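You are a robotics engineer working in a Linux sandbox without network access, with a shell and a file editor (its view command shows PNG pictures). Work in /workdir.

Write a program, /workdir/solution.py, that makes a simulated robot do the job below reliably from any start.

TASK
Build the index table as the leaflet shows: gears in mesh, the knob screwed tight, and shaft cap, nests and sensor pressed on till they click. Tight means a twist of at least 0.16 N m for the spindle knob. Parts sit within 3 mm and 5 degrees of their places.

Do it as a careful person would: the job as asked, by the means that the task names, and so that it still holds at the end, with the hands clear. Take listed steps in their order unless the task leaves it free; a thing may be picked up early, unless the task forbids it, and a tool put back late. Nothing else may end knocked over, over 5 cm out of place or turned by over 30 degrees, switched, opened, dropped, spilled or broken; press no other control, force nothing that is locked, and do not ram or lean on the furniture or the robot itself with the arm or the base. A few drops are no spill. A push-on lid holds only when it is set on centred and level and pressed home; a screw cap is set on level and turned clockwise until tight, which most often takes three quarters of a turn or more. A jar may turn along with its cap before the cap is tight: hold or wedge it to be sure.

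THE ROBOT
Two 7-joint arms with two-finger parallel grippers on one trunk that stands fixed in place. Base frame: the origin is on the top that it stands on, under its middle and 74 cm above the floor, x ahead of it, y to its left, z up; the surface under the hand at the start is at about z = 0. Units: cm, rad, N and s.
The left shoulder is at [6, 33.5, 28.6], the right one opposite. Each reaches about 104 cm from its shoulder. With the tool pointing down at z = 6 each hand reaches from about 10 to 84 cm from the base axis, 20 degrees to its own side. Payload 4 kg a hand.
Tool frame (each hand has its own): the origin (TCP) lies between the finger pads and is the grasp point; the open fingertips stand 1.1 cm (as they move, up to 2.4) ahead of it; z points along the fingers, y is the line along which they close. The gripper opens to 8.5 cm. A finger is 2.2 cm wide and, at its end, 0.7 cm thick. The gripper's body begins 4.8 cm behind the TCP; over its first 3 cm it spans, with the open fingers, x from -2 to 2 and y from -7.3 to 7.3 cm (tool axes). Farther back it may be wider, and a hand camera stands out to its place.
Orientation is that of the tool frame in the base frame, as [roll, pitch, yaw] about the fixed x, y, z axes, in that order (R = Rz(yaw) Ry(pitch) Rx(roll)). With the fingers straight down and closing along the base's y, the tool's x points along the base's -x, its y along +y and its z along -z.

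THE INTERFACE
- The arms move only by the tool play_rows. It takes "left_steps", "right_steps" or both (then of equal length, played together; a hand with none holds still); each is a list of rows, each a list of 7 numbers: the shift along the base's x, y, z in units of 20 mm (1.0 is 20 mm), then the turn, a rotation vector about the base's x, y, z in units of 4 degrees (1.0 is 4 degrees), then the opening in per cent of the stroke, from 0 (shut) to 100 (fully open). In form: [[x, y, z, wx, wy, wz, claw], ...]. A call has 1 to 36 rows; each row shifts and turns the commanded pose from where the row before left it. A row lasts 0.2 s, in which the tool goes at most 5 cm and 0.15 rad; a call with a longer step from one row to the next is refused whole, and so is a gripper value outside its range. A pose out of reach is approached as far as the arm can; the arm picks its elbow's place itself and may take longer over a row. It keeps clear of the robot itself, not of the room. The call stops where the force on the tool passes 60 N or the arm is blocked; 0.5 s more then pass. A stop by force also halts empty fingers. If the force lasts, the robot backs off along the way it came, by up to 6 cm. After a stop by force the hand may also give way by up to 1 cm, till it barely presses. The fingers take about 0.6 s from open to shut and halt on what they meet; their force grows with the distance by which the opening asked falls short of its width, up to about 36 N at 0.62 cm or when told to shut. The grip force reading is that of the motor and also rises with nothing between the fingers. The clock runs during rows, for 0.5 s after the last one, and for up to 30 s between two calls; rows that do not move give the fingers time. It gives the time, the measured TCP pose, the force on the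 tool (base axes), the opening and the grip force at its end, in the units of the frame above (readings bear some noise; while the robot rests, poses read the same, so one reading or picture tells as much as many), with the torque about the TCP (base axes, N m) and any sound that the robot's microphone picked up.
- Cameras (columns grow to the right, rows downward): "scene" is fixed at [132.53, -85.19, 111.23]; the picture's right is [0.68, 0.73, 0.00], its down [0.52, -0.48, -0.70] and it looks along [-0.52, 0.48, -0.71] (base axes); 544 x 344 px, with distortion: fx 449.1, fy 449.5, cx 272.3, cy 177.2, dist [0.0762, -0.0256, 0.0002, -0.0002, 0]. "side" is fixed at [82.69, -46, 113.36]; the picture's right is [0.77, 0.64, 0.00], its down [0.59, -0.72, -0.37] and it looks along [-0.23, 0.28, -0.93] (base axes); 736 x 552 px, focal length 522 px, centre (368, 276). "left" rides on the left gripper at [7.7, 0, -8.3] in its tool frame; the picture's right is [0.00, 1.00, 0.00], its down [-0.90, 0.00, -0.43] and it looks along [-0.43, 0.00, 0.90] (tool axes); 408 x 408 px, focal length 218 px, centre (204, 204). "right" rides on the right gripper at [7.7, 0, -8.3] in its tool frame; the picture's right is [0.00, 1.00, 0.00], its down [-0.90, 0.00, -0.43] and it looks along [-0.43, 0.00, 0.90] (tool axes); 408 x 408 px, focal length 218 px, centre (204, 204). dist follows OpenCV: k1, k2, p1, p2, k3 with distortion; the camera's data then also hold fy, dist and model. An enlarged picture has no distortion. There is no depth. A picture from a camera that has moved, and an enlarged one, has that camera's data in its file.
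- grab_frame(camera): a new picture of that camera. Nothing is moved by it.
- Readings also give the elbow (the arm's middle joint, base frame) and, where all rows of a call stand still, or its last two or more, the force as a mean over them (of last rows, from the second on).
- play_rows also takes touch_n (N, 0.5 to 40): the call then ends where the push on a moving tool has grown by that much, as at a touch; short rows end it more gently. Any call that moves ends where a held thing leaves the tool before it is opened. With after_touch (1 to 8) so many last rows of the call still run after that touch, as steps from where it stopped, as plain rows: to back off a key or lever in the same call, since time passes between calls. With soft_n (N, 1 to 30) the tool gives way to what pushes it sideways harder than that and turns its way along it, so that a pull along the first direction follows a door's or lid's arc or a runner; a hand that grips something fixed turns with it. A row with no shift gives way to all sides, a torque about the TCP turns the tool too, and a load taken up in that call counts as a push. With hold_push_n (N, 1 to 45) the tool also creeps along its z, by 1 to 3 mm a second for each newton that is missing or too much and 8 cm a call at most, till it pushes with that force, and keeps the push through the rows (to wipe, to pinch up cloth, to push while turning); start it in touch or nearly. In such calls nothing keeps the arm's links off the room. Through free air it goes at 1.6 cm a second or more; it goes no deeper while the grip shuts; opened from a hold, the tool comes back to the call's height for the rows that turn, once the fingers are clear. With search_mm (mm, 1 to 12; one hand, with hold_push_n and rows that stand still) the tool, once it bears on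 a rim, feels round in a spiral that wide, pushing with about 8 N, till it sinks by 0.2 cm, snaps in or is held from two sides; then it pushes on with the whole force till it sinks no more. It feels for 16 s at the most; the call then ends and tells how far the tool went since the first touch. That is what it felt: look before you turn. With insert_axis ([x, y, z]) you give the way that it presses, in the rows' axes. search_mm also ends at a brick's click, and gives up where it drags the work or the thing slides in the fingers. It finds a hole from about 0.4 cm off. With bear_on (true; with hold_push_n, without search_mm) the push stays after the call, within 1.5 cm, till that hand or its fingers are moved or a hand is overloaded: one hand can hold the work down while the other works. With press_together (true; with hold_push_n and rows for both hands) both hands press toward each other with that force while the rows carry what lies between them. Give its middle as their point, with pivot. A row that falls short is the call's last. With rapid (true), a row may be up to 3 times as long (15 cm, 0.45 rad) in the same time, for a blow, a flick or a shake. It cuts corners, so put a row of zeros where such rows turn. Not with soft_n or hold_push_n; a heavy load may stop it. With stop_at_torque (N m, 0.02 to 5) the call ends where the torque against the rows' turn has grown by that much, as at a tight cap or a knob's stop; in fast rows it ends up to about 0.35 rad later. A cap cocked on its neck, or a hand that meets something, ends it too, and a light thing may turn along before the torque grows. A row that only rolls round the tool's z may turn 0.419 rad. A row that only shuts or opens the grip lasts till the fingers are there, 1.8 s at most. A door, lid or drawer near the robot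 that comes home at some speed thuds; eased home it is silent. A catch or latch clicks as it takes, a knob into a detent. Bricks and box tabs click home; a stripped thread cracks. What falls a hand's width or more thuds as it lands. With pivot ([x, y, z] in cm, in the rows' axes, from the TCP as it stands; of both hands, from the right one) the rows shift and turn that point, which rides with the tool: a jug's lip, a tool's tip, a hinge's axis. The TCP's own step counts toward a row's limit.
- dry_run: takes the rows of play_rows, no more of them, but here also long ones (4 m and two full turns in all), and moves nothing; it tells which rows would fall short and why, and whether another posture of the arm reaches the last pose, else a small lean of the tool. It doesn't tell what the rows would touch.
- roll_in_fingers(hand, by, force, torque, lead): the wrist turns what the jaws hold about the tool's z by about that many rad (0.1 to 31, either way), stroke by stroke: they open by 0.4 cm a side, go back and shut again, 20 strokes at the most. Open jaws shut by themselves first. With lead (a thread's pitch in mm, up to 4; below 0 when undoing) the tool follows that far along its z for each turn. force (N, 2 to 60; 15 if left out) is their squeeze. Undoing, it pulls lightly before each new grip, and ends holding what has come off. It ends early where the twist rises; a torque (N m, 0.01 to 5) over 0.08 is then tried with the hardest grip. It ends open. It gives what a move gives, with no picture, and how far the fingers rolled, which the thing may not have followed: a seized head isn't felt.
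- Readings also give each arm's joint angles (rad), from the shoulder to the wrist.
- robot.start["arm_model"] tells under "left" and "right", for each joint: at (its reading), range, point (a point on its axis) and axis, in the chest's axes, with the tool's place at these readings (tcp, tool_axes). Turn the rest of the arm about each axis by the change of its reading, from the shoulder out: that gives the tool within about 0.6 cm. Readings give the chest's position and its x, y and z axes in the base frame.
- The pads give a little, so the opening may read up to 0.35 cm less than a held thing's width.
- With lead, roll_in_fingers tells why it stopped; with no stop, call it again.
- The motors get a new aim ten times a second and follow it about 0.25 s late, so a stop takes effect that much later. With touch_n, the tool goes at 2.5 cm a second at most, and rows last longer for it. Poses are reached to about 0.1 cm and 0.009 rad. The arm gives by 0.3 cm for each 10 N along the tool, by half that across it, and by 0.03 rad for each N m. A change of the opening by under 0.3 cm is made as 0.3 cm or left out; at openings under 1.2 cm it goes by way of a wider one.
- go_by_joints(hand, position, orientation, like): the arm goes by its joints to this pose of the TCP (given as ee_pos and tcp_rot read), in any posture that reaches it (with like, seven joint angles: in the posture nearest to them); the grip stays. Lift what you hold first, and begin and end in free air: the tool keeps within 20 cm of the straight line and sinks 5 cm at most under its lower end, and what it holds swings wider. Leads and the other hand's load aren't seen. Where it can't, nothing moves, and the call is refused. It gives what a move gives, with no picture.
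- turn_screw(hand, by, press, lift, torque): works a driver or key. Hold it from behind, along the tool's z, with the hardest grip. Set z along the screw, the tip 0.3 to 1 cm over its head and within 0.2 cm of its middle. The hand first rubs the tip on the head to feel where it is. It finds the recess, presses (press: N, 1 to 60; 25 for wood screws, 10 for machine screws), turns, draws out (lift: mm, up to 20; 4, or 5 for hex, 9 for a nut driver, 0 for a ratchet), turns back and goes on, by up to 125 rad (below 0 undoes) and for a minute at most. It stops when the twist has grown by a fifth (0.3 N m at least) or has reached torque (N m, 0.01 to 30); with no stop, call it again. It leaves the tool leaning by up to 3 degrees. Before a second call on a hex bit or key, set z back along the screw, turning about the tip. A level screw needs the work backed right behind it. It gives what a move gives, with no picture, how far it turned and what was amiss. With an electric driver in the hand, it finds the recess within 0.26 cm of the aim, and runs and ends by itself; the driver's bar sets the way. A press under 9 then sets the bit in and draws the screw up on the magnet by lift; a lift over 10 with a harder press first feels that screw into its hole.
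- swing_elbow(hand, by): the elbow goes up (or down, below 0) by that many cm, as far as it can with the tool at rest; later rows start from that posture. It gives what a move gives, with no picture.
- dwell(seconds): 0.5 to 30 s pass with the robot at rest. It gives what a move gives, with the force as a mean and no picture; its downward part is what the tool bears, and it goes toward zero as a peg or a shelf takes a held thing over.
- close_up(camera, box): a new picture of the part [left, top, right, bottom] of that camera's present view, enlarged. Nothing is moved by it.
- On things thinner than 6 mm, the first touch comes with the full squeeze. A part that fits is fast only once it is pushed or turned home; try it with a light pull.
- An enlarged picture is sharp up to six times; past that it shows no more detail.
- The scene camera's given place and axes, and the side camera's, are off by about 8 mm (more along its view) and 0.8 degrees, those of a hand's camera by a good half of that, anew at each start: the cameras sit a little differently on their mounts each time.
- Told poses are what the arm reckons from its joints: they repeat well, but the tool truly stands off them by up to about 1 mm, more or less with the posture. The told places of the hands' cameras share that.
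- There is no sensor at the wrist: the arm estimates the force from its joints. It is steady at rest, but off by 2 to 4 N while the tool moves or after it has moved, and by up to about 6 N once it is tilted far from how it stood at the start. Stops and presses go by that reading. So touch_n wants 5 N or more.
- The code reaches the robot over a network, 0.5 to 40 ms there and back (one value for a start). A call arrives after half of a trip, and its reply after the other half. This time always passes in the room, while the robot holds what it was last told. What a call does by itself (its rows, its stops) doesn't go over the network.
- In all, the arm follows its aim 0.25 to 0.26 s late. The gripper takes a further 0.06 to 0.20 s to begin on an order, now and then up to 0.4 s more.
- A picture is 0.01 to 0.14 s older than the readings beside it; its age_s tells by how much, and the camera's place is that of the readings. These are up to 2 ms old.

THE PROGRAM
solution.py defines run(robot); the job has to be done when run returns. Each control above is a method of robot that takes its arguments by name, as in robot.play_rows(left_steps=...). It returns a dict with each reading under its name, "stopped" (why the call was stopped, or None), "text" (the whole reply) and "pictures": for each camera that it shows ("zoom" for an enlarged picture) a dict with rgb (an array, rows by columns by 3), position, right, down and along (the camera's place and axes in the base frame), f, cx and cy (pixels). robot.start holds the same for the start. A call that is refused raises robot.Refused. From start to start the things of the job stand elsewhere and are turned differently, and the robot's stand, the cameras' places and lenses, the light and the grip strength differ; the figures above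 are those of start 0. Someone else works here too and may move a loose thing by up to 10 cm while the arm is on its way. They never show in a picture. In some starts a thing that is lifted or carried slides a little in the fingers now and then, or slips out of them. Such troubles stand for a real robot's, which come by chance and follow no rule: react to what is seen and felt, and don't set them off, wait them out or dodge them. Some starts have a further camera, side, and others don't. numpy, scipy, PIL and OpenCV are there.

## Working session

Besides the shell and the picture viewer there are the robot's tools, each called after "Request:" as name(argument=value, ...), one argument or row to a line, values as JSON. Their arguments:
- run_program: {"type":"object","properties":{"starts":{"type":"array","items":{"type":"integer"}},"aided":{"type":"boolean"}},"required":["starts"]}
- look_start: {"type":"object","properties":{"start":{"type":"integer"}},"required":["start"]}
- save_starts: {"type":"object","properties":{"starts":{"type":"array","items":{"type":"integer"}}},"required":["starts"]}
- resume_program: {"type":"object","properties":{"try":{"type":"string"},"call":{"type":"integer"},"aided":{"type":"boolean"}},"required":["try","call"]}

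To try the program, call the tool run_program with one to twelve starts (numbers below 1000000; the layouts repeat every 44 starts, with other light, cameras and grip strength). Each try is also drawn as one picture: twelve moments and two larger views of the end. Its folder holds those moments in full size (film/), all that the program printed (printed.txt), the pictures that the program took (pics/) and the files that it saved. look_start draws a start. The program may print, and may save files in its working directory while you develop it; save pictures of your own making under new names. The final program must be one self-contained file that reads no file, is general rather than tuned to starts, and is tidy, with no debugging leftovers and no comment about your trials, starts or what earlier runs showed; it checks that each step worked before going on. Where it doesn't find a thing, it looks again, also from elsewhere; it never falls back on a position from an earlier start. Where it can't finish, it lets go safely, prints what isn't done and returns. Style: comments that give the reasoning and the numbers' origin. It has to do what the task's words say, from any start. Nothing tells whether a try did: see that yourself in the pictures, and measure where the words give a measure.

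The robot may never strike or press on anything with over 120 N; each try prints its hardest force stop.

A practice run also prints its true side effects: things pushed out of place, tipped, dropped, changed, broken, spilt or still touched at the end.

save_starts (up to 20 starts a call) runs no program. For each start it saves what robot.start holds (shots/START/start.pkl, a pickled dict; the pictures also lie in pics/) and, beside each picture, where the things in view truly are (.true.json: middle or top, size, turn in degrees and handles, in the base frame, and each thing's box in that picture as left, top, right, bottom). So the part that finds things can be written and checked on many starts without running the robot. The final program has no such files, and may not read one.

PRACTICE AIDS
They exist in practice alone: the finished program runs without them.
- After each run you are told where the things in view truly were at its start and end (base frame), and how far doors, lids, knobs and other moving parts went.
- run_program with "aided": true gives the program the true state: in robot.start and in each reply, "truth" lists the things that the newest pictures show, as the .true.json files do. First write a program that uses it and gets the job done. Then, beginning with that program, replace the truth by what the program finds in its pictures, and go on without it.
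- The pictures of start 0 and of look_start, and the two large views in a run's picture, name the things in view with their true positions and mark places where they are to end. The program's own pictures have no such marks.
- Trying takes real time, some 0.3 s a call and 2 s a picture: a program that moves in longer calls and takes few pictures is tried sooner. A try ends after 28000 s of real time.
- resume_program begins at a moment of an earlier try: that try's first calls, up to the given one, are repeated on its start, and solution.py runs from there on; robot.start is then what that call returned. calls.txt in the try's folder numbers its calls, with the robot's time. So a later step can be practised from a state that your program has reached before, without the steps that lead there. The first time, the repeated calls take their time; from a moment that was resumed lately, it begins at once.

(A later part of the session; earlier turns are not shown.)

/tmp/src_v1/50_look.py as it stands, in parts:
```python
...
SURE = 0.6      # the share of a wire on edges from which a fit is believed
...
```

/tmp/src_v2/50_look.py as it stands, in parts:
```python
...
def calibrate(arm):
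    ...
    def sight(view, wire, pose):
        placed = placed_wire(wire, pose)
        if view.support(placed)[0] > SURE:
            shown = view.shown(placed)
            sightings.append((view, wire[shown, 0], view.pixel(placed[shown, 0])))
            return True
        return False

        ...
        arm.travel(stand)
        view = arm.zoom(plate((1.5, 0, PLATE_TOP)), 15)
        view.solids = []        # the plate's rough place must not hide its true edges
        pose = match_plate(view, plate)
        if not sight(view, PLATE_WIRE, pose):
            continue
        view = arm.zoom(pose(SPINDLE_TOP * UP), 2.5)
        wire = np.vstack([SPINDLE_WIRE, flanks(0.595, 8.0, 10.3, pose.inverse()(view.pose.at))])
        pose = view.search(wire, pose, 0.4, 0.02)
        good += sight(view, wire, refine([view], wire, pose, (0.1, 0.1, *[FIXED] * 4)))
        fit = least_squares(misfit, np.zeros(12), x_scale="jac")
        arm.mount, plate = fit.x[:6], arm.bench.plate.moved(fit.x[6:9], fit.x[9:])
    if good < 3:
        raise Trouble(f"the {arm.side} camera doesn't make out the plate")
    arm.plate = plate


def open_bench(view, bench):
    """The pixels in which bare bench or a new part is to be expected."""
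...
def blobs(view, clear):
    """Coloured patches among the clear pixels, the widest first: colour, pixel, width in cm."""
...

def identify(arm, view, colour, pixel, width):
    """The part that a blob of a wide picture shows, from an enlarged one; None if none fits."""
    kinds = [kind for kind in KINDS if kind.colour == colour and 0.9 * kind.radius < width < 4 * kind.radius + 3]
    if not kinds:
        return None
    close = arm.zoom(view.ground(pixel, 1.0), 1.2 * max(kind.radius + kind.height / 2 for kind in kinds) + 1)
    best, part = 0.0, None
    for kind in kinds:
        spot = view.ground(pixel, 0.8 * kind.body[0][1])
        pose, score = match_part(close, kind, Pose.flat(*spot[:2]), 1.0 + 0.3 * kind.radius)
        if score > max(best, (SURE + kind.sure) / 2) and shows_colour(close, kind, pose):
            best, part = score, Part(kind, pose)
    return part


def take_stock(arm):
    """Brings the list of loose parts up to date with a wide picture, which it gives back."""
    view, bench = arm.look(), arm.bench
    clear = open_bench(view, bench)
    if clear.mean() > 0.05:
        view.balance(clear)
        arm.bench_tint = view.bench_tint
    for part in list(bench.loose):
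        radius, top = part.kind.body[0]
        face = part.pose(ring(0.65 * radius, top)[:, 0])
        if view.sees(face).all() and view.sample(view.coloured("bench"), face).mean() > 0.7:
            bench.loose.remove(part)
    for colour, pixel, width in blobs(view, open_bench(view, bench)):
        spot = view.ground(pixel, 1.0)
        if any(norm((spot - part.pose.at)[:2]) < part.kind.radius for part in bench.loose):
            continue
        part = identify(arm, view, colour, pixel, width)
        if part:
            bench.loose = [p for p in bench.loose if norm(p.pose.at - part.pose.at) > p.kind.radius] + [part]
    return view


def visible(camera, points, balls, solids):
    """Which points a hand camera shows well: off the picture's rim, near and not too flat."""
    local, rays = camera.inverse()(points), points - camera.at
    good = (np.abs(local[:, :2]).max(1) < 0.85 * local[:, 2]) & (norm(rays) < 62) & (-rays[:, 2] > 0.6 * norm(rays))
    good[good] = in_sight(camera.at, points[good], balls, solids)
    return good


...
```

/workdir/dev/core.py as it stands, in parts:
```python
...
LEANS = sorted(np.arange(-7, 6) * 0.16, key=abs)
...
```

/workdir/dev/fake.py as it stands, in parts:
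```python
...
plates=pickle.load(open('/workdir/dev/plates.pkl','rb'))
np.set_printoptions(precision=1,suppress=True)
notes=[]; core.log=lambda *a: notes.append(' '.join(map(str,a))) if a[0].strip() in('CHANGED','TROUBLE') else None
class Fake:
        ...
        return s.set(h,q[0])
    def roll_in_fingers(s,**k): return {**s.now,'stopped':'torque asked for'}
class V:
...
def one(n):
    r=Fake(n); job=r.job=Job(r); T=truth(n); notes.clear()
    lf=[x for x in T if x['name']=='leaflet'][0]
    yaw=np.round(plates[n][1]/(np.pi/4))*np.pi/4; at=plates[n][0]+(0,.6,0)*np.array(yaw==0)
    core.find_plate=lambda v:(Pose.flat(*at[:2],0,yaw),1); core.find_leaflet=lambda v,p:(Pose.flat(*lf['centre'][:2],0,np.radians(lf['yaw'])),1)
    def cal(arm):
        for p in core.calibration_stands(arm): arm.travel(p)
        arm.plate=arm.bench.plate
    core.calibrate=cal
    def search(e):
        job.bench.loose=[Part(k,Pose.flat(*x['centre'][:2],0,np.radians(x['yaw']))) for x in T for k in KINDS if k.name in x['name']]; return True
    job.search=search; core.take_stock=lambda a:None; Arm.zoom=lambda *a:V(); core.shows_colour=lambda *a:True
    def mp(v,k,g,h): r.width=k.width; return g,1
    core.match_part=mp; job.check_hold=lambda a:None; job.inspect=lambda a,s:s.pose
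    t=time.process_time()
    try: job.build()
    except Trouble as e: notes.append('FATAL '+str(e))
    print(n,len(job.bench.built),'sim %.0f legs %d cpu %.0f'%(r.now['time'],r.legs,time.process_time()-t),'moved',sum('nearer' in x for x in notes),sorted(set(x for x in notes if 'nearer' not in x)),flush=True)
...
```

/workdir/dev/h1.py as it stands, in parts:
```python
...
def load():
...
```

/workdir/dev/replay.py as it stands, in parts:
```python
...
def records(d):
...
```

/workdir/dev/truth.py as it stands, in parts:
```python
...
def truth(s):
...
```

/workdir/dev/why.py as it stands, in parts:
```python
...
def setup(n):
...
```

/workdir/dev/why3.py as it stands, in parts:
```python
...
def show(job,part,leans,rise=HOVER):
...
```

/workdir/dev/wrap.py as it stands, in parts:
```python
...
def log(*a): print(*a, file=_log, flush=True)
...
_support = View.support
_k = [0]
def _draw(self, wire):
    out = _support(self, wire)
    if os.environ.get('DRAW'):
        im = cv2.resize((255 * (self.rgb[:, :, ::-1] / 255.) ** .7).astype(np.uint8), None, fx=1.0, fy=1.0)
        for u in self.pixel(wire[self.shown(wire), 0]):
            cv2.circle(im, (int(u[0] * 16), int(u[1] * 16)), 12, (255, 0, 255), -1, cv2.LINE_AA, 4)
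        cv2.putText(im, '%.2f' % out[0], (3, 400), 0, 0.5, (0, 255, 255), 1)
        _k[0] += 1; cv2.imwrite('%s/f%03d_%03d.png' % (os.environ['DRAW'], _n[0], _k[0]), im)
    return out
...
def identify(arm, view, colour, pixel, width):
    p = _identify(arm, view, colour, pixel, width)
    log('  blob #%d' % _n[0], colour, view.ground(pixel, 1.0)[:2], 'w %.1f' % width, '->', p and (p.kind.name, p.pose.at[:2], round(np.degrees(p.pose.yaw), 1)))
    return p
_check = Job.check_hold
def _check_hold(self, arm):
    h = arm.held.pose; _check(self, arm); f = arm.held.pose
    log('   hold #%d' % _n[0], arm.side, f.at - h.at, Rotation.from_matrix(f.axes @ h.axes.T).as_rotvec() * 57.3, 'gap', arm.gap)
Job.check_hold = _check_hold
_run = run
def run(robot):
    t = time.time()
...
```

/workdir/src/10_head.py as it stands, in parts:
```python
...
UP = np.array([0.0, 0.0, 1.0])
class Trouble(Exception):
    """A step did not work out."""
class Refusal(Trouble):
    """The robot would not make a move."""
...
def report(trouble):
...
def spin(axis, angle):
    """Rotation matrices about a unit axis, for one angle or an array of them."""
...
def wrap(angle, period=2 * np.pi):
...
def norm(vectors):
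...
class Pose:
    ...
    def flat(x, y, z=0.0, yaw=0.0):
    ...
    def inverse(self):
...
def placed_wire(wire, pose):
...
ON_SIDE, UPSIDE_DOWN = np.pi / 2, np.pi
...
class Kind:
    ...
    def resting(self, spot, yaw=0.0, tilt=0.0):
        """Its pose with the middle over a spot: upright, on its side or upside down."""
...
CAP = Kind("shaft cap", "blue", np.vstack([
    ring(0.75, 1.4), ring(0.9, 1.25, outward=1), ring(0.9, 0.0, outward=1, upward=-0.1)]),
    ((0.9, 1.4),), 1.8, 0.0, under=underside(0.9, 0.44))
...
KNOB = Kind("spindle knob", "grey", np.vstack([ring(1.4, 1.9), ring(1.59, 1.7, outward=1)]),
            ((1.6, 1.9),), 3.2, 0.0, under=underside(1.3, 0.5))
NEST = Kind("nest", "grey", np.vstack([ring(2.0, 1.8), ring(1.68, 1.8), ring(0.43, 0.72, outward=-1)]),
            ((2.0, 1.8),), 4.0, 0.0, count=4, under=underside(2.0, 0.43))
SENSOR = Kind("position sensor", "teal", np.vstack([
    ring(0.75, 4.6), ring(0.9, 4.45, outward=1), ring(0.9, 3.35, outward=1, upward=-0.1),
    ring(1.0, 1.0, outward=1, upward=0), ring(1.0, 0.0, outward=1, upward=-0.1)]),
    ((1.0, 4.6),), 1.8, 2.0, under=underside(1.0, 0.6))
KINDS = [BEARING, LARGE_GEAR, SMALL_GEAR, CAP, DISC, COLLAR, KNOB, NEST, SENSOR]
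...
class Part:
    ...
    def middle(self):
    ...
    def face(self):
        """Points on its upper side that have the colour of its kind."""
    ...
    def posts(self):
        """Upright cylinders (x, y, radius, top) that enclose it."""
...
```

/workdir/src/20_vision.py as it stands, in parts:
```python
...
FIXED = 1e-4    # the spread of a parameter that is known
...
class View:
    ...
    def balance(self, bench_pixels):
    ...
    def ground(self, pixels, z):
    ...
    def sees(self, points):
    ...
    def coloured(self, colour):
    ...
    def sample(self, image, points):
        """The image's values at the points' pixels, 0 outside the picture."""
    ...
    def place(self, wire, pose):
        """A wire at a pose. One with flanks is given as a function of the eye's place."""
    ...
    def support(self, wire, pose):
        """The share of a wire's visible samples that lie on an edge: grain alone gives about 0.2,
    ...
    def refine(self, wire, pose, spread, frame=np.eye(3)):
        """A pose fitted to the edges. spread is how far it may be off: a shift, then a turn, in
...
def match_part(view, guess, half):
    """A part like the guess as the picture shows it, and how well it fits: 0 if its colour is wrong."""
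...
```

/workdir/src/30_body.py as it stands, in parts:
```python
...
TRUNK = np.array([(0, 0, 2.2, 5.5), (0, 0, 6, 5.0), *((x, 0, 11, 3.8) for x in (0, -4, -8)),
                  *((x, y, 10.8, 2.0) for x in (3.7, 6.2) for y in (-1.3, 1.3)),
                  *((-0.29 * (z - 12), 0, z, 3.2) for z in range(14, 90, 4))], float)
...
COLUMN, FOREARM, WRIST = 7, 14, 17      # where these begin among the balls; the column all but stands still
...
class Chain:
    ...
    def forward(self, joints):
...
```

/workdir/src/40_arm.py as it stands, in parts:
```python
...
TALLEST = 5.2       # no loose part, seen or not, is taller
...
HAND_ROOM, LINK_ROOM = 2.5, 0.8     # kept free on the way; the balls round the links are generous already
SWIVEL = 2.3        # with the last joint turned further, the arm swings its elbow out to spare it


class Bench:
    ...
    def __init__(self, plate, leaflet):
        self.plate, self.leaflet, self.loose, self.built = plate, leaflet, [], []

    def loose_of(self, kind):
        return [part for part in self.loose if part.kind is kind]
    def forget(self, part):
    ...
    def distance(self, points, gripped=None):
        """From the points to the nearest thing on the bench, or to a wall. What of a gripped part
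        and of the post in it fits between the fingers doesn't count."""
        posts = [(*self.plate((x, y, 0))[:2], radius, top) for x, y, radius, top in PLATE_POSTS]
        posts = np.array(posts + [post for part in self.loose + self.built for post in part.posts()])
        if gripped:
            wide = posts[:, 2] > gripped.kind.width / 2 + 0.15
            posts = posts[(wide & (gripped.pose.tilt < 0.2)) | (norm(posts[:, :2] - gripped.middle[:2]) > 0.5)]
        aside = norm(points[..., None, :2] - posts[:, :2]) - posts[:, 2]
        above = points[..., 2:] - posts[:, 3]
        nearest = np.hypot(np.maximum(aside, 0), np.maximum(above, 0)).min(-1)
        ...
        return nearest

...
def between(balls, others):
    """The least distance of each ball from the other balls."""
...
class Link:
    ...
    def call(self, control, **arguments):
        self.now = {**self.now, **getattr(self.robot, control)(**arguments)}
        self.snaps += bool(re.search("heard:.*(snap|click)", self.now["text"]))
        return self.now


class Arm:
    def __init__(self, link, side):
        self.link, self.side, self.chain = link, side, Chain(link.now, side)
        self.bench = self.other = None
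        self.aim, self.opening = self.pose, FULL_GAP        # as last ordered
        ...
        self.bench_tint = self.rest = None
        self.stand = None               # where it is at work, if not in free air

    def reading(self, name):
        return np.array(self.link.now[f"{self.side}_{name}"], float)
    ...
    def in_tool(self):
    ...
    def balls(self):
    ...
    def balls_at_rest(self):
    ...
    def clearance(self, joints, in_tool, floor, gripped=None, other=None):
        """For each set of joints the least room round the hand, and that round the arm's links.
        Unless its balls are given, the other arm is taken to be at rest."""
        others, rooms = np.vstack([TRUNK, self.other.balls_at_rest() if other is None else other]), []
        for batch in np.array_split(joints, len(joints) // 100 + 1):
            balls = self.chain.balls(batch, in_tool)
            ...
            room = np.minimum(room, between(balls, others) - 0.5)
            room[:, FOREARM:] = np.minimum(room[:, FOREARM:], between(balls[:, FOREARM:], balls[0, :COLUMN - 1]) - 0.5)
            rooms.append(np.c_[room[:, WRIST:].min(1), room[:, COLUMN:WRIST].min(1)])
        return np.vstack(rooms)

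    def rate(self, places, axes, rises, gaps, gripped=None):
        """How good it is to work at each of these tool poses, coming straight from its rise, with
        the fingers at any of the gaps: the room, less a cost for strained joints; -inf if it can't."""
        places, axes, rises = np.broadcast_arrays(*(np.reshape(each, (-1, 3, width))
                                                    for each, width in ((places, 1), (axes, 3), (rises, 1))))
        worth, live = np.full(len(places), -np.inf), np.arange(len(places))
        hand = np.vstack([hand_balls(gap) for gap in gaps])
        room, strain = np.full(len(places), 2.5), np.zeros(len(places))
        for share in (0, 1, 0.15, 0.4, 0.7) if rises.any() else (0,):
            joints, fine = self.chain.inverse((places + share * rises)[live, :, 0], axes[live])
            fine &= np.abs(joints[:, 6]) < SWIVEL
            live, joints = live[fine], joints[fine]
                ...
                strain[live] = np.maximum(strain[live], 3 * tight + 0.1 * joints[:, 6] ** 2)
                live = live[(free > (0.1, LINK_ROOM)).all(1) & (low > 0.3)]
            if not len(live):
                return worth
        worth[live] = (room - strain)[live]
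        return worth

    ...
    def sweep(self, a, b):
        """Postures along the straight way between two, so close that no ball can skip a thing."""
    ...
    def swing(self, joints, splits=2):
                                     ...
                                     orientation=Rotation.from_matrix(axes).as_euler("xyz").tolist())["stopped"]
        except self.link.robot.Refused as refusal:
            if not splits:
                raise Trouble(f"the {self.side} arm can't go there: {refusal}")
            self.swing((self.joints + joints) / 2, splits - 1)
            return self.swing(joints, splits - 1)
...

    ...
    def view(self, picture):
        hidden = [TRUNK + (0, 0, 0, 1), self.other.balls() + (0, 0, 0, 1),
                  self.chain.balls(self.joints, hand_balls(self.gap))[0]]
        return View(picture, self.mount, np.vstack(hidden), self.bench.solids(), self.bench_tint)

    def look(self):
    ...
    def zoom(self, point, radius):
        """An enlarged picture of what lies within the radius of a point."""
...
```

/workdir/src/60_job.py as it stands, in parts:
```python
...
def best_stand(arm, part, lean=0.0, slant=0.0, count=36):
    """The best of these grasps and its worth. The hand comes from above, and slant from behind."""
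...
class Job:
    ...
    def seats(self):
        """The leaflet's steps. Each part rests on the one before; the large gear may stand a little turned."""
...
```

```bash
cd /workdir; cat > dev/ed.py <<'EOF'
def sub(f, a, b):
    f='/workdir/src/'+f if '/' not in f else f
    s=open(f).read()
    if s.count(a)!=1: print('!!! NOT APPLIED', f, s.count(a), a[:90]); return
    open(f,'w').write(s.replace(a,b))
def cut(f, a, b, new):
    f='/workdir/src/'+f if '/' not in f else f
    s=open(f).read(); i=s.index(a); j=s.index(b,i+1) if b else len(s); open(f,'w').write(s[:i]+new+s[j:])
EOF
PYTHONPATH=dev python - <<'EOF'
from ed import *
f='40_arm.py'
sub(f,'''the arm swings its elbow out to spare it
''','''the arm swings its elbow out to spare it
GUARD = 0.9         # the robot's own guard keeps the hands this much farther off the arms' columns
''')
sub(f,'''        self.plate, self.leaflet, self.loose, self.built = plate, leaflet, [], []
''','''        self.plate, self.leaflet, self.loose, self.built = plate, leaflet, [], []
        self.wanted = None      # the kind whose turn it is; only that is looked for lying any way up
''')
sub(f,'''            posts = posts[(wide & (gripped.pose.tilt < 0.2)) | (norm(posts[:, :2] - gripped.middle[:2]) > 0.5)]''',
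'''            posts = posts[(wide & (not gripped.tilt)) | (norm(posts[:, :2] - gripped.middle[:2]) > 0.5)]''')
sub(f,'''        self.now = {**self.now, **getattr(self.robot, control)(**arguments)}
        self.snaps += bool(re.search("heard:.*(snap|click)", self.now["text"]))
        return self.now
''','''        try:
            self.now = {**self.now, **getattr(self.robot, control)(**arguments)}
        except self.robot.Refused as refusal:
            raise Refusal(f"{control} was refused: {refusal}") from None
        self.snaps += bool(re.search("heard:.*(snap|click)", self.now["text"]))
        if "out of reach" in self.now["text"]:
            self.now["stopped"] = self.now["stopped"] or "out of reach"
        return self.now
''')
sub(f,'''        self.stand = None               # where it is at work, if not in free air
''','''        self.stand = None               # where it is at work, if not in free air
        self.failures = []              # tool poses at which it was stopped or got nowhere
''')
sub(f,'''        others, rooms = np.vstack([TRUNK, self.other.balls_at_rest() if other is None else other]), []
''','''        other = self.other.balls_at_rest() if other is None else other
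        others, rooms = np.vstack([TRUNK, other[:COLUMN] + (0, 0, 0, GUARD), other[COLUMN:]]), []
''')
sub(f,'''            room[:, FOREARM:] = np.minimum(room[:, FOREARM:], between(balls[:, FOREARM:], balls[0, :COLUMN - 1]) - 0.5)
''','''            own = between(balls[:, FOREARM:], balls[0, :COLUMN - 1]) - 0.5 - GUARD
            room[:, FOREARM:] = np.minimum(room[:, FOREARM:], own)
''')
sub(f,'''        the fingers at any of the gaps: the room, less a cost for strained joints; -inf if it can't."""''',
'''        the fingers at any of the gaps: the room, less a cost for strained joints and for an earlier
        failure there; -inf if it can't, or has failed there twice."""''')
sub(f,'''        worth, live = np.full(len(places), -np.inf), np.arange(len(places))
''','''        failed = np.zeros(len(places))
        for pose in self.failures:
            failed += (norm(places[..., 0] - pose.at) < 2) & ((axes * pose.axes).sum((1, 2)) > 1 + 2 * np.cos(0.4))
        worth, live = np.full(len(places), -np.inf), np.flatnonzero(failed < 2)
''')
sub(f,'''        worth[live] = (room - strain)[live]''','''        worth[live] = (room - strain - 2 * failed)[live]''')
sub(f,'''        except self.link.robot.Refused as refusal:
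            if not splits:
                raise Trouble(f"the {self.side} arm can't go there: {refusal}")
''','''        except Refusal:
            if not splits:
                raise
''')
sub(f,'''        hidden = [TRUNK + (0, 0, 0, 1), self.other.balls() + (0, 0, 0, 1),
''','''        hidden = [TRUNK + (0, 0, 0, 0.5), self.other.balls() + (0, 0, 0, 0.5),
''')
sub(f,'''            joints, fine = self.chain.inverse((places + share * rises)[live, :, 0], axes[live])
''','''            if not len(live):
                return worth
            joints, fine = self.chain.inverse((places + share * rises)[live, :, 0], axes[live])
''')
sub(f,'''                live = live[(free > (0.1, LINK_ROOM)).all(1) & (low > 0.3)]
            if not len(live):
                return worth
''','''                live = live[(free > (0.1, LINK_ROOM)).all(1) & (low > 0.3)]
''')
f='50_look.py'
sub(f,'''        placed = placed_wire(wire, pose)
        if view.support(placed)[0] > SURE:
            shown = view.shown(placed)
''','''        if view.support(wire, pose) > SURE:
            placed = placed_wire(wire, pose)
            shown = view.shown(placed)
''')
sub(f,'''        pose = view.search(wire, pose, 0.4, 0.02)
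        good += sight(view, wire, refine([view], wire, pose, (0.1, 0.1, *[FIXED] * 4)))
''','''        pose = view.search(wire, [pose], 0.4, 0.02)
        good += sight(view, wire, view.refine(wire, pose, (0.1, 0.1, *[FIXED] * 4)))
''')
cut(f,'def identify(','def visible(','''def identify(arm, view, colour, pixel, width):
    """The part that a blob of a wide picture shows, from an enlarged one; None if none fits."""
    kinds = [kind for kind in KINDS if kind.colour == colour and 0.9 * kind.radius < width < 4 * kind.radius + 3]
    if not kinds:
        return None
    close = arm.zoom(view.ground(pixel, 1.0), 1.2 * max(kind.radius + kind.height / 2 for kind in kinds) + 1)
    best, found = SURE, None
    for kind in kinds:
        guesses = [(0.0, 0.0, 0.8 * kind.body[0][1])]
        if kind is arm.bench.wanted and kind.under is not None:
            guesses += [(0.0, UPSIDE_DOWN, 0.8 * kind.height)] + [(k * np.pi / 3, ON_SIDE, kind.radius) for k in range(6)]
        for yaw, tilt, level in guesses:
            guess = Part(kind, kind.resting(view.ground(pixel, level) * (1, 1, 0), yaw, tilt))
            part, fit = match_part(close, guess, 1.0 + 0.3 * kind.radius + 0.3 * kind.height * bool(tilt))
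            if fit - 0.05 * bool(tilt) > best:
                best, found = fit - 0.05 * bool(tilt), part
    return found


def take_stock(arm):
    """Brings the list of loose parts up to date with a wide picture, which it gives back."""
    view, bench = arm.look(), arm.bench
    clear = open_bench(view, bench)
    if clear.mean() > 0.05:
        view.balance(clear)
        arm.bench_tint = view.bench_tint
    for part in bench.loose:
        if view.sees(part.face()).all() and view.sample(view.coloured("bench"), part.face()).mean() > 0.7:
            bench.forget(part)
    for colour, pixel, width in blobs(view, open_bench(view, bench)):
        spot = view.ground(pixel, 1.0)
        if any(norm((spot - part.middle)[:2]) < part.kind.radius for part in bench.loose):
            continue
        part = identify(arm, view, colour, pixel, width)
        if part:
            bench.loose = [p for p in bench.loose if norm(p.spot - part.spot) > p.kind.radius] + [part]
    return view


''')
# dev wrapper and harness
w='/workdir/dev/wrap.py'
sub(w,'''def _draw(self, wire):
    out = _support(self, wire)
    if os.environ.get('DRAW'):
''','''def _draw(self, wire, pose):
    out = _support(self, wire, pose)
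    if os.environ.get('DRAW'):
        wire = self.place(wire, pose)
''')
sub(w,"'%.2f' % out[0]","'%.2f' % out")
sub(w,"round(np.degrees(p.pose.yaw), 1)))","round(np.degrees(p.pose.yaw), 1), round(np.degrees(p.tilt))))")
sub(w,"_run = run\n","def report(t): log('  TROUBLE', t)\n_run = run\n")
sub(w,"    h = arm.held.pose; _check(self, arm); f = arm.held.pose\n    log(","    h = arm.held.pose\n    try: _check(self, arm)\n    finally: f = arm.held.pose; log(")
w='/workdir/dev/fake.py'
sub(w,"notes=[]; core.log=lambda *a: notes.append(' '.join(map(str,a))) if a[0].strip() in('CHANGED','TROUBLE') else None","notes=[]; core.log=lambda *a: None; core.report=lambda t: notes.append(str(t)); import os; TILT=float(os.environ.get('TILT',0))*np.pi/2")
sub(w,"def roll_in_fingers(s,**k): return {**s.now,'stopped':'torque asked for'}","def roll_in_fingers(s,**k): return {**s.now,'stopped':'torque asked for','fingers rolled':30}")
sub(w,'''        job.bench.loose=[Part(k,Pose.flat(*x['centre'][:2],0,np.radians(x['yaw']))) for x in T for k in KINDS if k.name in x['name']]; return True''',
'''        if len(e)>1: job.bench.loose=[Part(k,k.resting(np.r_[x['centre'][:2],0],np.radians(x['yaw'])+7*x['centre'][0]*bool(TILT),TILT*(k in (CAP,KNOB,NEST,SENSOR)))) for x in T for k in KINDS if k.name in x['name']]
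    pd=job.put_down; job.put_down=lambda *a:(notes.append('nearer'),pd(*a)); job.find_peg=lambda a,s:(a.plate*s.pose).at''')
sub(w,"def mp(v,k,g,h): r.width=k.width; return g,1","def mp(v,g,h): r.width=g.kind.width; return g,1")
sub(w,"; core.shows_colour=lambda *a:True","")
sub(w,"at=plates[n][0]+(0,.6,0)*np.array(yaw==0)","at=plates[n][0]; o=spin(UP,-yaw)@-at; o[:2]=np.round((o[:2]-(2,1))/5)*5+(2,1); at=-spin(UP,yaw)@o")
EOF
dev/build.sh; cd dev; (OMP_NUM_THREADS=1 python fake.py $(seq 0 2 43) > f0.txt 2>&1 & OMP_NUM_THREADS=1 python fake.py $(seq 1 2 43) > f1.txt 2>&1; wait); cat f0.txt f1.txt | cut -c1-220
```

```text
not done: large gear
0 1 sim 106 legs 15 cpu 209 moved 15 ['FATAL the right arm finds no free way', 'the right arm finds no free way']
2 12 sim 524 legs 77 cpu 15 moved 4 []
4 12 sim 374 legs 50 cpu 6 moved 2 []
6 12 sim 457 legs 61 cpu 5 moved 5 []
8 12 sim 396 legs 49 cpu 4 moved 2 ['line out of reach']
10 12 sim 394 legs 54 cpu 5 moved 4 []
12 12 sim 448 legs 56 cpu 4 moved 3 ['line out of reach']
14 12 sim 478 legs 62 cpu 4 moved 4 []
16 12 sim 490 legs 77 cpu 19 moved 3 []
18 12 sim 404 legs 56 cpu 4 moved 3 []
20 12 sim 373 legs 53 cpu 9 moved 0 []
22 12 sim 463 legs 69 cpu 6 moved 4 []
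24 12 sim 433 legs 58 cpu 5 moved 4 []
26 12 sim 414 legs 51 cpu 3 moved 2 []
28 12 sim 447 legs 71 cpu 7 moved 3 []
30 12 sim 448 legs 63 cpu 4 moved 4 []
32 12 sim 461 legs 59 cpu 5 moved 3 []
34 12 sim 520 legs 68 cpu 5 moved 5 []
36 12 sim 463 legs 67 cpu 5 moved 4 []
38 12 sim 558 legs 82 cpu 7 moved 8 []
not done: nest
40 10 sim 452 legs 76 cpu 14 moved 6 ['no arm can take the nest']
42 12 sim 412 legs 61 cpu 12 moved 1 []
1 12 sim 494 legs 64 cpu 4 moved 4 []
3 12 sim 447 legs 56 cpu 4 moved 3 []
5 12 sim 488 legs 71 cpu 7 moved 5 []
7 12 sim 438 legs 68 cpu 11 moved 2 []
9 12 sim 422 legs 52 cpu 4 moved 3 []
11 12 sim 417 legs 52 cpu 4 moved 4 []
13 12 sim 539 legs 72 cpu 10 moved 6 []
15 12 sim 388 legs 52 cpu 5 moved 3 []
17 12 sim 436 legs 67 cpu 21 moved 2 []
19 12 sim 407 legs 54 cpu 4 moved 3 []
21 12 sim 425 legs 63 cpu 20 moved 1 []
23 12 sim 426 legs 55 cpu 7 moved 3 ['line out of reach']
not done: position sensor
25 11 sim 533 legs 74 cpu 20 moved 5 ['no arm can take the position sensor']
27 12 sim 398 legs 53 cpu 6 moved 3 []
29 12 sim 443 legs 65 cpu 16 moved 2 []
31 12 sim 460 legs 57 cpu 5 moved 4 ['line out of reach']
33 12 sim 592 legs 96 cpu 10 moved 9 []
35 12 sim 384 legs 46 cpu 5 moved 1 ['line out of reach']
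37 12 sim 477 legs 72 cpu 19 moved 3 []
not done: nest
39 10 sim 471 legs 67 cpu 8 moved 6 ["the nest can't be found"]
41 12 sim 413 legs 57 cpu 5 moved 3 []
43 12 sim 361 legs 49 cpu 7 moved 1 []
```

```bash
cd /workdir/dev; cat why.py why3.py map.py | cut -c1-220; python - <<'EOF'
from truth import truth
import numpy as np
for n in (25,39,40,0):
    print(n,[(x['name'][-6:],np.round(x['centre'][:2],1).tolist()) for x in truth(n)])
EOF
```

```text
import sys,pickle,numpy as np,core
from core import *
from truth import truth
plates=pickle.load(open('/workdir/dev/plates.pkl','rb'))
np.set_printoptions(precision=1,suppress=True,linewidth=200)
class R:
    def __init__(s,n): s.start=pickle.load(open(f'/workdir/shots/{n}/start.pkl','rb'))
def setup(n):
    job=Job(R(n)); T=truth(n)
    lf=[x for x in T if x['name']=='leaflet'][0]
    yaw=np.round(plates[n][1]/(np.pi/4))*np.pi/4; at=plates[n][0]+(0,.6,0)*np.array(yaw==0)
    core.find_plate=lambda v:(Pose.flat(*at[:2],0,yaw),1); core.find_leaflet=lambda v,p:(Pose.flat(*lf['centre'][:2],0,np.radians(lf['yaw'])),1)
    job.find_bench()
    job.bench.loose=[Part(k,Pose.flat(*x['centre'][:2],0,np.radians(x['yaw']))) for x in T for k in KINDS if k.name in x['name']]
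    return job
if __name__=='__main__':
    import matplotlib; matplotlib.use('Agg')
from why import *
def detail(arm,places,axes,gaps,rise,gripped):
    hand=np.vstack([hand_balls(g) for g in gaps]); n=len(places)
    ok=np.ones(n,bool); res=np.full((n,8),9.0); q6=np.zeros(n)
    for lift in np.unique([0,.15,.4,.7,1])*rise:
        q,f=arm.chain.inverse(places+lift*UP,axes); ok&=f; q6=np.maximum(q6,abs(q[:,6]))
        B=arm.chain.balls(q,hand)
        be=arm.bench.distance(B[...,:3],gripped)-B[...,3]; tr=between(B,TRUNK); ot=between(B,arm.other.balls_at_rest()); own=between(B[:,FOREARM:],B[0,:COLUMN-1])
        low=(arm.chain.balls(q,hand_balls(gaps[-1])[:12])@(0,0,1,-1))[:,COLUMN:].min(1)
        res=np.minimum(res,np.c_[be[:,WRIST:].min(1),be[:,COLUMN:WRIST].min(1),tr[:,WRIST:].min(1),tr[:,COLUMN:WRIST].min(1),ot[:,WRIST:].min(1),ot[:,COLUMN:WRIST].min(1),own.min(1),low])
    return ok,res,q6
def show(job,part,leans,rise=HOVER):
    for arm in job.arms:
        G=[grasps(part,l,48) for l in leans]; P=np.vstack([g[0] for g in G]); A=np.vstack([g[1] for g in G]); L=np.repeat(leans,48)
        ok,res,q6=detail(arm,P,A,[part.kind.width+1.2,part.kind.width],rise,part)
        sc=np.where(ok,(res-(0.1,.8,.6,1.3,.6,1.3,.6,.3)).min(1)-2*np.maximum(q6-2.3,0),-99); 
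        for k in np.argsort(-sc)[:2]:
            if sc[k]>-99: print('  ',arm.side,'lean %.2f'%L[k],'head %.0f'%np.degrees(np.arctan2(-A[k][1,0],-A[k][0,0])),res[k],'q6 %.1f'%q6[k],'sc %.1f'%sc[k])
if __name__=='__main__':
  print('benchH benchL trunkH trunkL othH othL own low')
  for n in (12,13,39,34):
    job=setup(n); b=job.bench; b.loose=[]
    b.built=[Part(s.kind,b.plate*s.pose) for s in job.seats()]; p=b.built.pop(); print(n,p.pose.at, 'rests',[a.rest.at for a in job.arms])
    show(job,p,[0.0],12.6); show(job,p,np.arange(-.6,.61,.15),12.6)
  job=setup(40); b=job.bench
  for p in b.loose_of(NEST):
    if p.pose.at[0]<15: print(40,p.pose.at); show(job,p,np.array(LEANS))
import sys,cv2
from why import *
ims=[]
for n in map(int,sys.argv[1:]):
    job=setup(n); b=job.bench; im=np.full((440,400,3),255,np.uint8); S=3.0
    px=lambda p:(int(200-p[1]*S),int(360-p[0]*S))
    poly=lambda P,c:cv2.polylines(im,[np.array([px(p) for p in P])],True,c,1,cv2.LINE_AA)
    rect=lambda l,h:[(l[0],l[1],0),(h[0],l[1],0),(h[0],h[1],0),(l[0],h[1],0)]
    poly(b.plate(rect(BENCH_LOW,BENCH_HIGH)),(0,150,0))
    for s in PLATE_SOLIDS: poly(b.plate(rect(-s[3:5,3],s[:2,3])),(90,90,90))
    poly(b.leaflet(rect((-21,-9.65),(21,9.65))),(200,0,0)); poly(b.leaflet(LEAFLET_CORNERS[:2]),(0,0,200))
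    cv2.circle(im,px(b.plate((*STUD,0))),2,(0,0,0),-1)
    for t in TRUNK[:10]: cv2.circle(im,px(t),int(t[3]*S),(0,0,0),1)
    for a in job.arms: cv2.circle(im,px(a.chain.shoulder),int(5.2*S),(0,0,0),2); cv2.drawMarker(im,px(a.rest.at),(0,0,0),0,8)
    for p in b.loose:
        cv2.circle(im,px(p.pose.at),int(p.kind.radius*S),(0,0,255),1,cv2.LINE_AA); cv2.putText(im,p.kind.name.split()[-1][:4] if 'gear' not in p.kind.name else p.kind.name[:2]+'g',px(p.pose.at+(0,-2,0)),0,.35,(0,0,0),1,c
    cv2.putText(im,str(n),(3,15),0,.6,(0,0,0),2); ims.append(im)
while len(ims)%4: ims.append(ims[0]*0)
cv2.imwrite('a.png',np.vstack([np.hstack(ims[i:i+4]) for i in range(0,len(ims),4)]))
25 [('earing', [35.1, 5.5]), ('e gear', [20.6, -13.1]), ('l gear', [27.3, -31.2]), ('x disc', [21.9, 36.0]), ('collar', [7.9, -24.0]), ('ft cap', [36.0, -4.5]), ('e knob', [14.6, -27.0]), ('sensor', [13.0, -1.9]), ('e nest', [33.9, 37.7]), ('e nest', [3.7, 14.9]), ('e nest', [33.9, 24.8]), ('e nest', [-3.7, 33.8]), ('eaflet', [51.4, 5.6])]
39 [('earing', [28.6, -0.7]), ('e gear', [25.2, -32.1]), ('l gear', [1.4, 11.7]), ('x disc', [24.3, 38.9]), ('collar', [15.2, -11.2]), ('ft cap', [7.6, 1.7]), ('e knob', [22.6, -9.2]), ('sensor', [1.1, -14.6]), ('e nest', [23.6, 59.9]), ('e nest', [4.9, 20.9]), ('e nest', [-4.6, 54.7]), ('eaflet', [49.5, 14.8])]
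40 [('earing', [37.5, -20.4]), ('e gear', [43.2, -62.0]), ('l gear', [22.0, -50.2]), ('x disc', [22.8, 14.0]), ('collar', [11.8, -59.5]), ('ft cap', [13.7, -36.1]), ('e knob', [31.2, -48.8]), ('sensor', [19.7, -64.4]), ('e nest', [30.9, -4.2]), ('e nest', [19.9, -5.1]), ('e nest', [13.5, -23.1]), ('e nest', [-2.3, -16.5]), ('eaflet', [54.8, -28.7])]
0 [('earing', [46.6, 6.5]), ('e gear', [99.9, -21.5]), ('l gear', [77.9, -16.0]), ('x disc', [29.4, 1.5]), ('collar', [65.2, -20.8]), ('ft cap', [81.8, -10.0]), ('e knob', [67.9, 2.1]), ('sensor', [89.1, 3.6]), ('e nest', [29.1, -13.1]), ('e nest', [48.4, -22.4]), ('e nest', [17.8, -9.5]), ('e nest', [17.2, 7.6]), ('eaflet', [50.7, 24.4])]
```

```bash
cd /workdir/dev; python - <<'EOF'
from ed import *
sub('/workdir/dev/why.py',"at=plates[n][0]+(0,.6,0)*np.array(yaw==0)","at=plates[n][0]; o=spin(UP,-yaw)@-at; o[:2]=np.round((o[:2]-(2,1))/5)*5+(2,1); print(n,'rough',at,'snapped',-spin(UP,yaw)@o); at=-spin(UP,yaw)@o")
EOF
OMP_NUM_THREADS=1 python map.py 0 25 40 39; cat > w4.py <<'EOF'
from why3 import *
print('benchH benchL trunkH trunkL othH othL own low')
job=setup(25); b=job.bench; p=b.loose_of(SENSOR)[0]; b.loose=[p]; b.built=[Part(s.kind,b.plate*s.pose) for s in job.seats()][:-1]
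show(job,p,np.array(LEANS))
job=setup(40); b=job.bench; N=b.loose_of(NEST); b.loose=N[2:]+b.loose_of(SENSOR)
for p in N[2:]: print(p.pose.at); show(job,p,np.array(LEANS))
EOF
OMP_NUM_THREADS=1 python w4.py
```

```text
0 rough [53. -7.  0.] snapped [53. -6.  0.]
25 rough [18. 12.  0.] snapped [19. 12.  0.]
40 rough [ 24. -23.   0.] snapped [ 24. -23.   0.]
39 rough [19. 17.  0.] snapped [19. 17.  0.]
benchH benchL trunkH trunkL othH othL own low
25 rough [18. 12.  0.] snapped [19. 12.  0.]
   left lean 0.64 head 101 [0.2 9.  1.6 9.  5.6 2.7 9.  4.2] q6 0.0 sc 0.1
   left lean 0.48 head 94 [0.  9.  0.7 9.  7.4 4.8 9.  4.4] q6 0.1 sc -0.1
   right lean 0.48 head 139 [-0.3  9.   2.6  9.   9.   9.   9.   4.4] q6 0.9 sc -0.4
   right lean 0.64 head 139 [-0.3  9.   2.7  9.   9.   9.   9.   4.2] q6 0.6 sc -0.4
40 rough [ 24. -23.   0.] snapped [ 24. -23.   0.]
[ 13.5 -23.1   0. ]
   left lean 0.48 head -26 [-0.1  9.   9.   3.1  0.4  3.4  9.   2.4] q6 1.4 sc -0.2
   left lean -0.32 head -3 [-0.1  9.   9.   9.   0.3  6.5  9.   2.4] q6 2.1 sc -0.3
   right lean 0.64 head -161 [-0.8  9.   9.   9.   9.   9.   4.6  2.2] q6 0.1 sc -0.9
   right lean 0.48 head -146 [-1.1  9.   9.   9.   9.   9.   5.3  2.4] q6 0.1 sc -1.2
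[ -2.3 -16.5   0. ]
   left lean -0.32 head 43 [9.  8.6 4.7 4.6 5.9 9.  9.  2.4] q6 1.5 sc 2.1
   left lean 0.32 head -144 [6.5 8.8 3.8 5.9 7.3 8.9 9.  2.4] q6 1.8 sc 2.1
   right lean 0.48 head -17 [9.  9.  5.  4.3 9.  9.  9.  2.4] q6 0.3 sc 2.1
   right lean 0.48 head -9 [9.  9.  5.4 5.4 9.  9.  9.  2.4] q6 0.3 sc 2.1
```

View /workdir/dev/a.png

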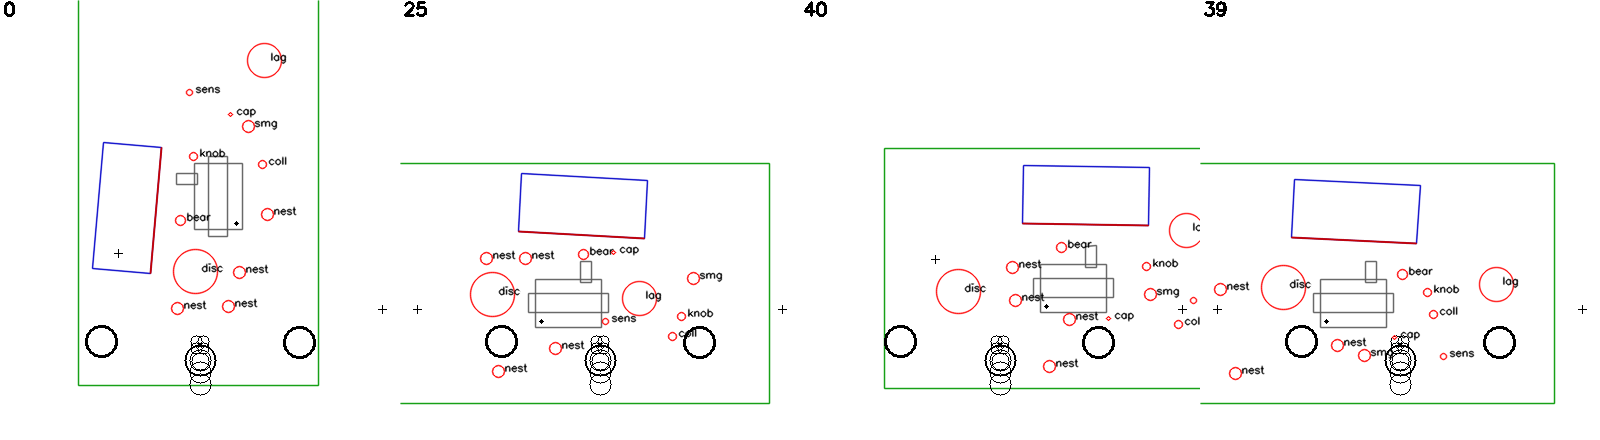

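```bash
cd /workdir/dev; cat > pl.py <<'EOF'
"""true plate positions from the tool pose when the knob was rolled / the bearing let go"""
import glob,re,numpy as np,pickle
from replay import records
out={}
for d in sorted(glob.glob('../runs/0[01][0-9]_start*')):
    try: L=records(d)
    except Exception: continue
    n=int(d.split('start')[1])%44
    for name,k,r in L:
        if name=='roll_in_fingers' and not isinstance(r,str): out[n]=np.round(r[k['hand']+'_ee_pos'][:2],1); break
P=pickle.load(open('plates.pkl','rb'))
for n,v in sorted(out.items()): print(n,v,P[n][0][:2],round(np.degrees(P[n][1])))
EOF
python pl.py; cat > w5.py <<'EOF'
import sys; sys.argv=sys.argv[:1]
from fake import *
old=Arm.route
def route(s,goal):
    try: return old(s,goal)
    except Trouble:
        ends=np.array([s.joints,goal]); print(s.side,np.round(ends,2).tolist(),s.chain.forward(ends)[0],s.clearance(ends,s.in_tool(),TALLEST,other=s.other.balls()),s.held and s.held.kind.name, s.other.pose.at)
        print(np.round(s.clearance(s.sweep(*ends),s.in_tool(),TALLEST,other=s.other.balls()),1).T); raise SystemExit
Arm.route=route; one(0)
EOF
OMP_NUM_THREADS=1 python w5.py
```

```text
0 [53.  -6.1] [53. -7.] 0
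4 [52.9 -6. ] [53. -6.] 0
8 [29. 22.] [29. 22.] -90
12 [29. 27.] [28. 27.] -90
13 [24. 22.] [24. 22.] -88
17 [28.9 16.2] [29. 16.] -134
20 [36.1 23.4] [36. 24.] -134
21 [36.1 23.3] [35. 24.] -134
25 [19. 12.] [18. 12.] -90
39 [19. 17.] [19. 17.] -88
right [[0.08, 1.08, 0.0, 1.3, 0.29, -0.37, -0.22], [1.06, 0.83, 0.0, 2.41, 0.49, -1.2, 0.05]] [[ 92.  -23.   12.3]
 [ 19.5  19.4  12.3]] [[ 2.9 14.2]
 [ 2.9 12.5]] large gear [35.4 27.  38. ]
[[ 2.9  2.7  2.5  2.4  2.2  2.   1.9  1.7  1.6  1.4  1.3  1.2  1.   0.9
   0.8  0.7  0.6  0.5  0.4  0.3  0.2  0.1  0.  -0.  -0.1 -0.1 -0.2 -0.2
  -0.3 -0.3 -0.3 -0.4 -0.9 -1.4 -1.9 -2.3 -2.7 -3.1 -3.4 -3.7 -4.  -4.3
  -4.5 -4.7 -4.9 -5.  -5.1 -5.2 -5.3 -5.4 -5.4 -5.4 -5.3 -5.2 -5.1 -4.8
  -4.3 -4.  -3.  -2.7 -1.5 -1.   0.2  1.2  2.4  2.9]
 [14.2 14.1 14.  13.8 13.7 13.6 13.5 13.3 13.2 13.1 13.  12.9 12.2 11.6
  10.9 10.3  9.7  9.2  8.7  8.3  8.   7.6  7.4  7.2  7.1  7.   7.   7.1
   7.2  7.4  7.7  8.   8.3  8.7  9.2  9.7 10.2 10.7 11.3 11.8 11.9 11.9
  11.9 12.  12.  12.1 12.1 12.2 12.3 12.3 12.4 12.5 12.6 12.7 12.8 12.9
  13.  13.1 13.2 13.4 13.5 13.5 13.2 12.9 12.7 12.5]]
```

```bash
cd /workdir/dev; cat > w6.py <<'EOF'
"""for each layout and part: best take worth now (nothing built) and at its step"""
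from why import *
import io,contextlib
def best(job,part):
    b=-np.inf
    for slant,lean,arm in product((0,7,-7),LEANS,job.arms):
        b=max(b,best_stand(arm,part,lean,slant)[0])
        if b>1.0: break
    return b
for n in map(int,sys.argv[1:]):
    with contextlib.redirect_stdout(io.StringIO()): job=setup(n)
    b=job.bench; seats=list(job.seats()); everything=list(b.loose); out=[]
    for p in everything:
        k=KINDS.index(p.kind)
        b.loose=[q for q in everything if KINDS.index(q.kind)>=k]; b.built=[Part(s.kind,b.plate*s.pose) for s in seats if KINDS.index(s.kind)<k+(p.kind is NEST)]
        w=best(job,p)
        if w<.6:
            b.built=[]; w1=best(job,p); b.loose=everything; out.append('%s %s then %.1f before-table %.1f start %.1f'%(p.kind.name,p.pose.at[:2],w,w1,best(job,p)))
    if out: print(n,out,flush=True)
EOF
(OMP_NUM_THREADS=1 python w6.py $(seq 0 2 43) > f0.txt 2>&1 & OMP_NUM_THREADS=1 python w6.py $(seq 1 2 43) > f1.txt 2>&1; wait); cat f0.txt f1.txt | cut -c1-400
```

```text
0 ['large gear [ 99.9 -21.5] then 0.5 before-table 0.5 start 0.5', 'index disc [29.4  1.5] then 0.4 before-table 0.4 start 0.4']
2 ['index disc [58.6 31.7] then 0.4 before-table 0.4 start 0.4']
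4 ['large gear [78.9  0.2] then 0.6 before-table 0.6 start 0.6', 'index disc [33.2  2.3] then 0.4 before-table 0.4 start 0.4', 'shaft cap [ 68.7 -13. ] then 0.6 before-table 0.6 start 0.6']
6 ['large gear [97.   5.6] then 0.5 before-table 0.5 start 0.5', 'index disc [33.   1.3] then 0.4 before-table 0.4 start 0.4']
8 ['index disc [38.8 43.7] then 0.4 before-table 0.4 start 0.4']
10 ['index disc [21.4  2.6] then 0.4 before-table 0.4 start 0.4']
12 ['index disc [36.4 52.9] then 0.4 before-table 0.4 start 0.4']
14 ['index disc [35.4 44.5] then 0.4 before-table 0.4 start 0.4']
16 ['index disc [67.3 40.7] then 0.4 before-table 0.4 start 0.4', 'position sensor [34.5  7.3] then 0.4 before-table 0.4 start 0.4']
18 ['large gear [ 59.7 -34.9] then 0.6 before-table 0.6 start 0.6', 'index disc [17.9 13.1] then 0.4 before-table 0.4 start 0.4']
20 ['index disc [55.8 35. ] then 0.4 before-table 0.4 start 0.4']
22 ['large gear [ 64.6 -36.4] then 0.6 before-table 0.6 start 0.6', 'index disc [24.9  0.1] then 0.4 before-table 0.4 start 0.4', 'position sensor [ 48.6 -25.1] then 0.4 before-table 0.4 start 0.4']
24 ['large gear [91.6 -5.5] then 0.6 before-table 0.6 start 0.6', 'small gear [54.6  6.6] then 0.6 before-table 0.6 start 0.6', 'index disc [29.4  2.3] then 0.4 before-table 0.4 start 0.4']
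26 ['index disc [36.2 42.6] then 0.4 before-table 0.4 start 0.4']
28 ['large gear [ 55.8 -35.9] then 0.6 before-table 0.6 start 0.6', 'index disc [23.4  1.2] then 0.4 before-table 0.4 start 0.4']
30 ['large gear [ 64.9 -37. ] then 0.6 before-table 0.6 start 0.6', 'index disc [27.1 -1.6] then 0.4 before-table 0.4 start 0.4', 'spindle knob [ 50.2 -18.5] then 0.6 before-table 0.6 start 0.6']
32 ['large gear [ 37.  -16.7] then 0.6 before-table 0.6 start 0.6', 'index disc [35.3 44.9] then 0.4 before-table 0.4 start 0.4', 'nest [16.4 30. ] then 0.5 before-table 1.0 start 1.0']
34 ['large gear [ 35.6 -16.2] then 0.6 before-table 0.6 start 0.6', 'index disc [26.7 39.8] then 0.4 before-table 0.4 start 0.4']
36 ['index disc [21.2  4.2] then 0.4 before-table 0.4 start 0.4']
38 ['large gear [ 32.4 -66.4] then 0.6 before-table 0.6 start 0.6', 'index disc [40.4  7.5] then 0.4 before-table 0.4 start 0.4', 'shaft cap [ 12.  -38.9] then 0.4 before-table 0.4 start 0.4']
40 ['large gear [ 43.2 -62. ] then 0.6 before-table 0.6 start 0.6', 'index disc [22.8 14. ] then 0.4 before-table 0.4 start 0.4', 'shaft cap [ 13.7 -36.1] then -0.3 before-table -0.3 start -0.3', 'nest [ 13.5 -23.1] then -inf before-table -inf start -inf']
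42 ['index disc [53.4 38.1] then 0.4 before-table 0.4 start 0.4']
1 ['index disc [39.  46.3] then 0.4 before-table 0.4 start 0.4']
3 ['index disc [49.3 54.2] then 0.4 before-table 0.4 start 0.4']
5 ['index disc [32.5 47.1] then 0.4 before-table 0.4 start 0.4']
7 ['large gear [ 28.1 -16.3] then 0.6 before-table 0.6 start 0.6', 'index disc [55.7 40. ] then 0.4 before-table 0.4 start 0.4']
9 ['index disc [38.  44.1] then 0.4 before-table 0.4 start 0.4']
11 ['index disc [21.8  3.4] then 0.4 before-table 0.4 start 0.4']
13 ['index disc [33.2 45.6] then 0.4 before-table 0.4 start 0.4']
15 ['large gear [ 94.2 -14.8] then 0.6 before-table 0.6 start 0.6', 'index disc [29.4 -3.4] then 0.4 before-table 0.4 start 0.4']
17 ['index disc [48.7 24.3] then 0.4 before-table 0.4 start 0.4', 'shaft cap [13.1 30.4] then 0.6 before-table 0.6 start 0.6']
19 ['large gear [ 61.2 -36.8] then 0.6 before-table 0.6 start 0.6', 'index disc [20.9  3.7] then 0.4 before-table 0.4 start 0.4', 'shaft cap [ 22.7 -23.9] then -inf before-table -inf start -inf']
21 ['small gear [22.7 24.3] then 0.2 before-table 0.2 start 0.2', 'index disc [54.4 38.1] then 0.4 before-table 0.4 start 0.4']
23 ['large gear [51.4 -7.6] then 0.6 before-table 0.6 start 0.6', 'index disc [35.1 49. ] then 0.4 before-table 0.4 start 0.4', 'nest [16.9 32.1] then 0.6 before-table 1.4 start 1.4']
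25 ['bearing [35.1  5.5] then 0.5 before-table 0.5 start 0.5', 'index disc [21.9 36. ] then 0.4 before-table 0.4 start 0.4', 'position sensor [13.  -1.9] then -inf before-table -inf start -inf']
27 ['large gear [94.6 -7.8] then 0.6 before-table 0.6 start 0.6', 'index disc [34.6  2.4] then 0.4 before-table 0.4 start 0.4']
29 ['index disc [58.  38.7] then 0.4 before-table 0.4 start 0.4']
31 ['index disc [37.  42.6] then 0.4 before-table 0.4 start 0.4']
33 ['index disc [27.  -1.2] then 0.4 before-table 0.4 start 0.4']
35 ['index disc [32.  45.8] then 0.4 before-table 0.4 start 0.4']
37 ['index disc [67.7 37.9] then 0.4 before-table 0.4 start 0.4']
39 ['index disc [24.3 38.9] then 0.4 before-table 0.4 start 0.4', 'shaft cap [7.6 1.7] then 0.1 before-table 0.1 start 0.1']
41 ['large gear [ 68.  -46.7] then 0.6 before-table 0.6 start 0.6', 'index disc [21.4 -1.3] then 0.4 before-table 0.4 start 0.4']
43 ['index disc [69.9 39.3] then 0.4 before-table 0.4 start 0.4']
```

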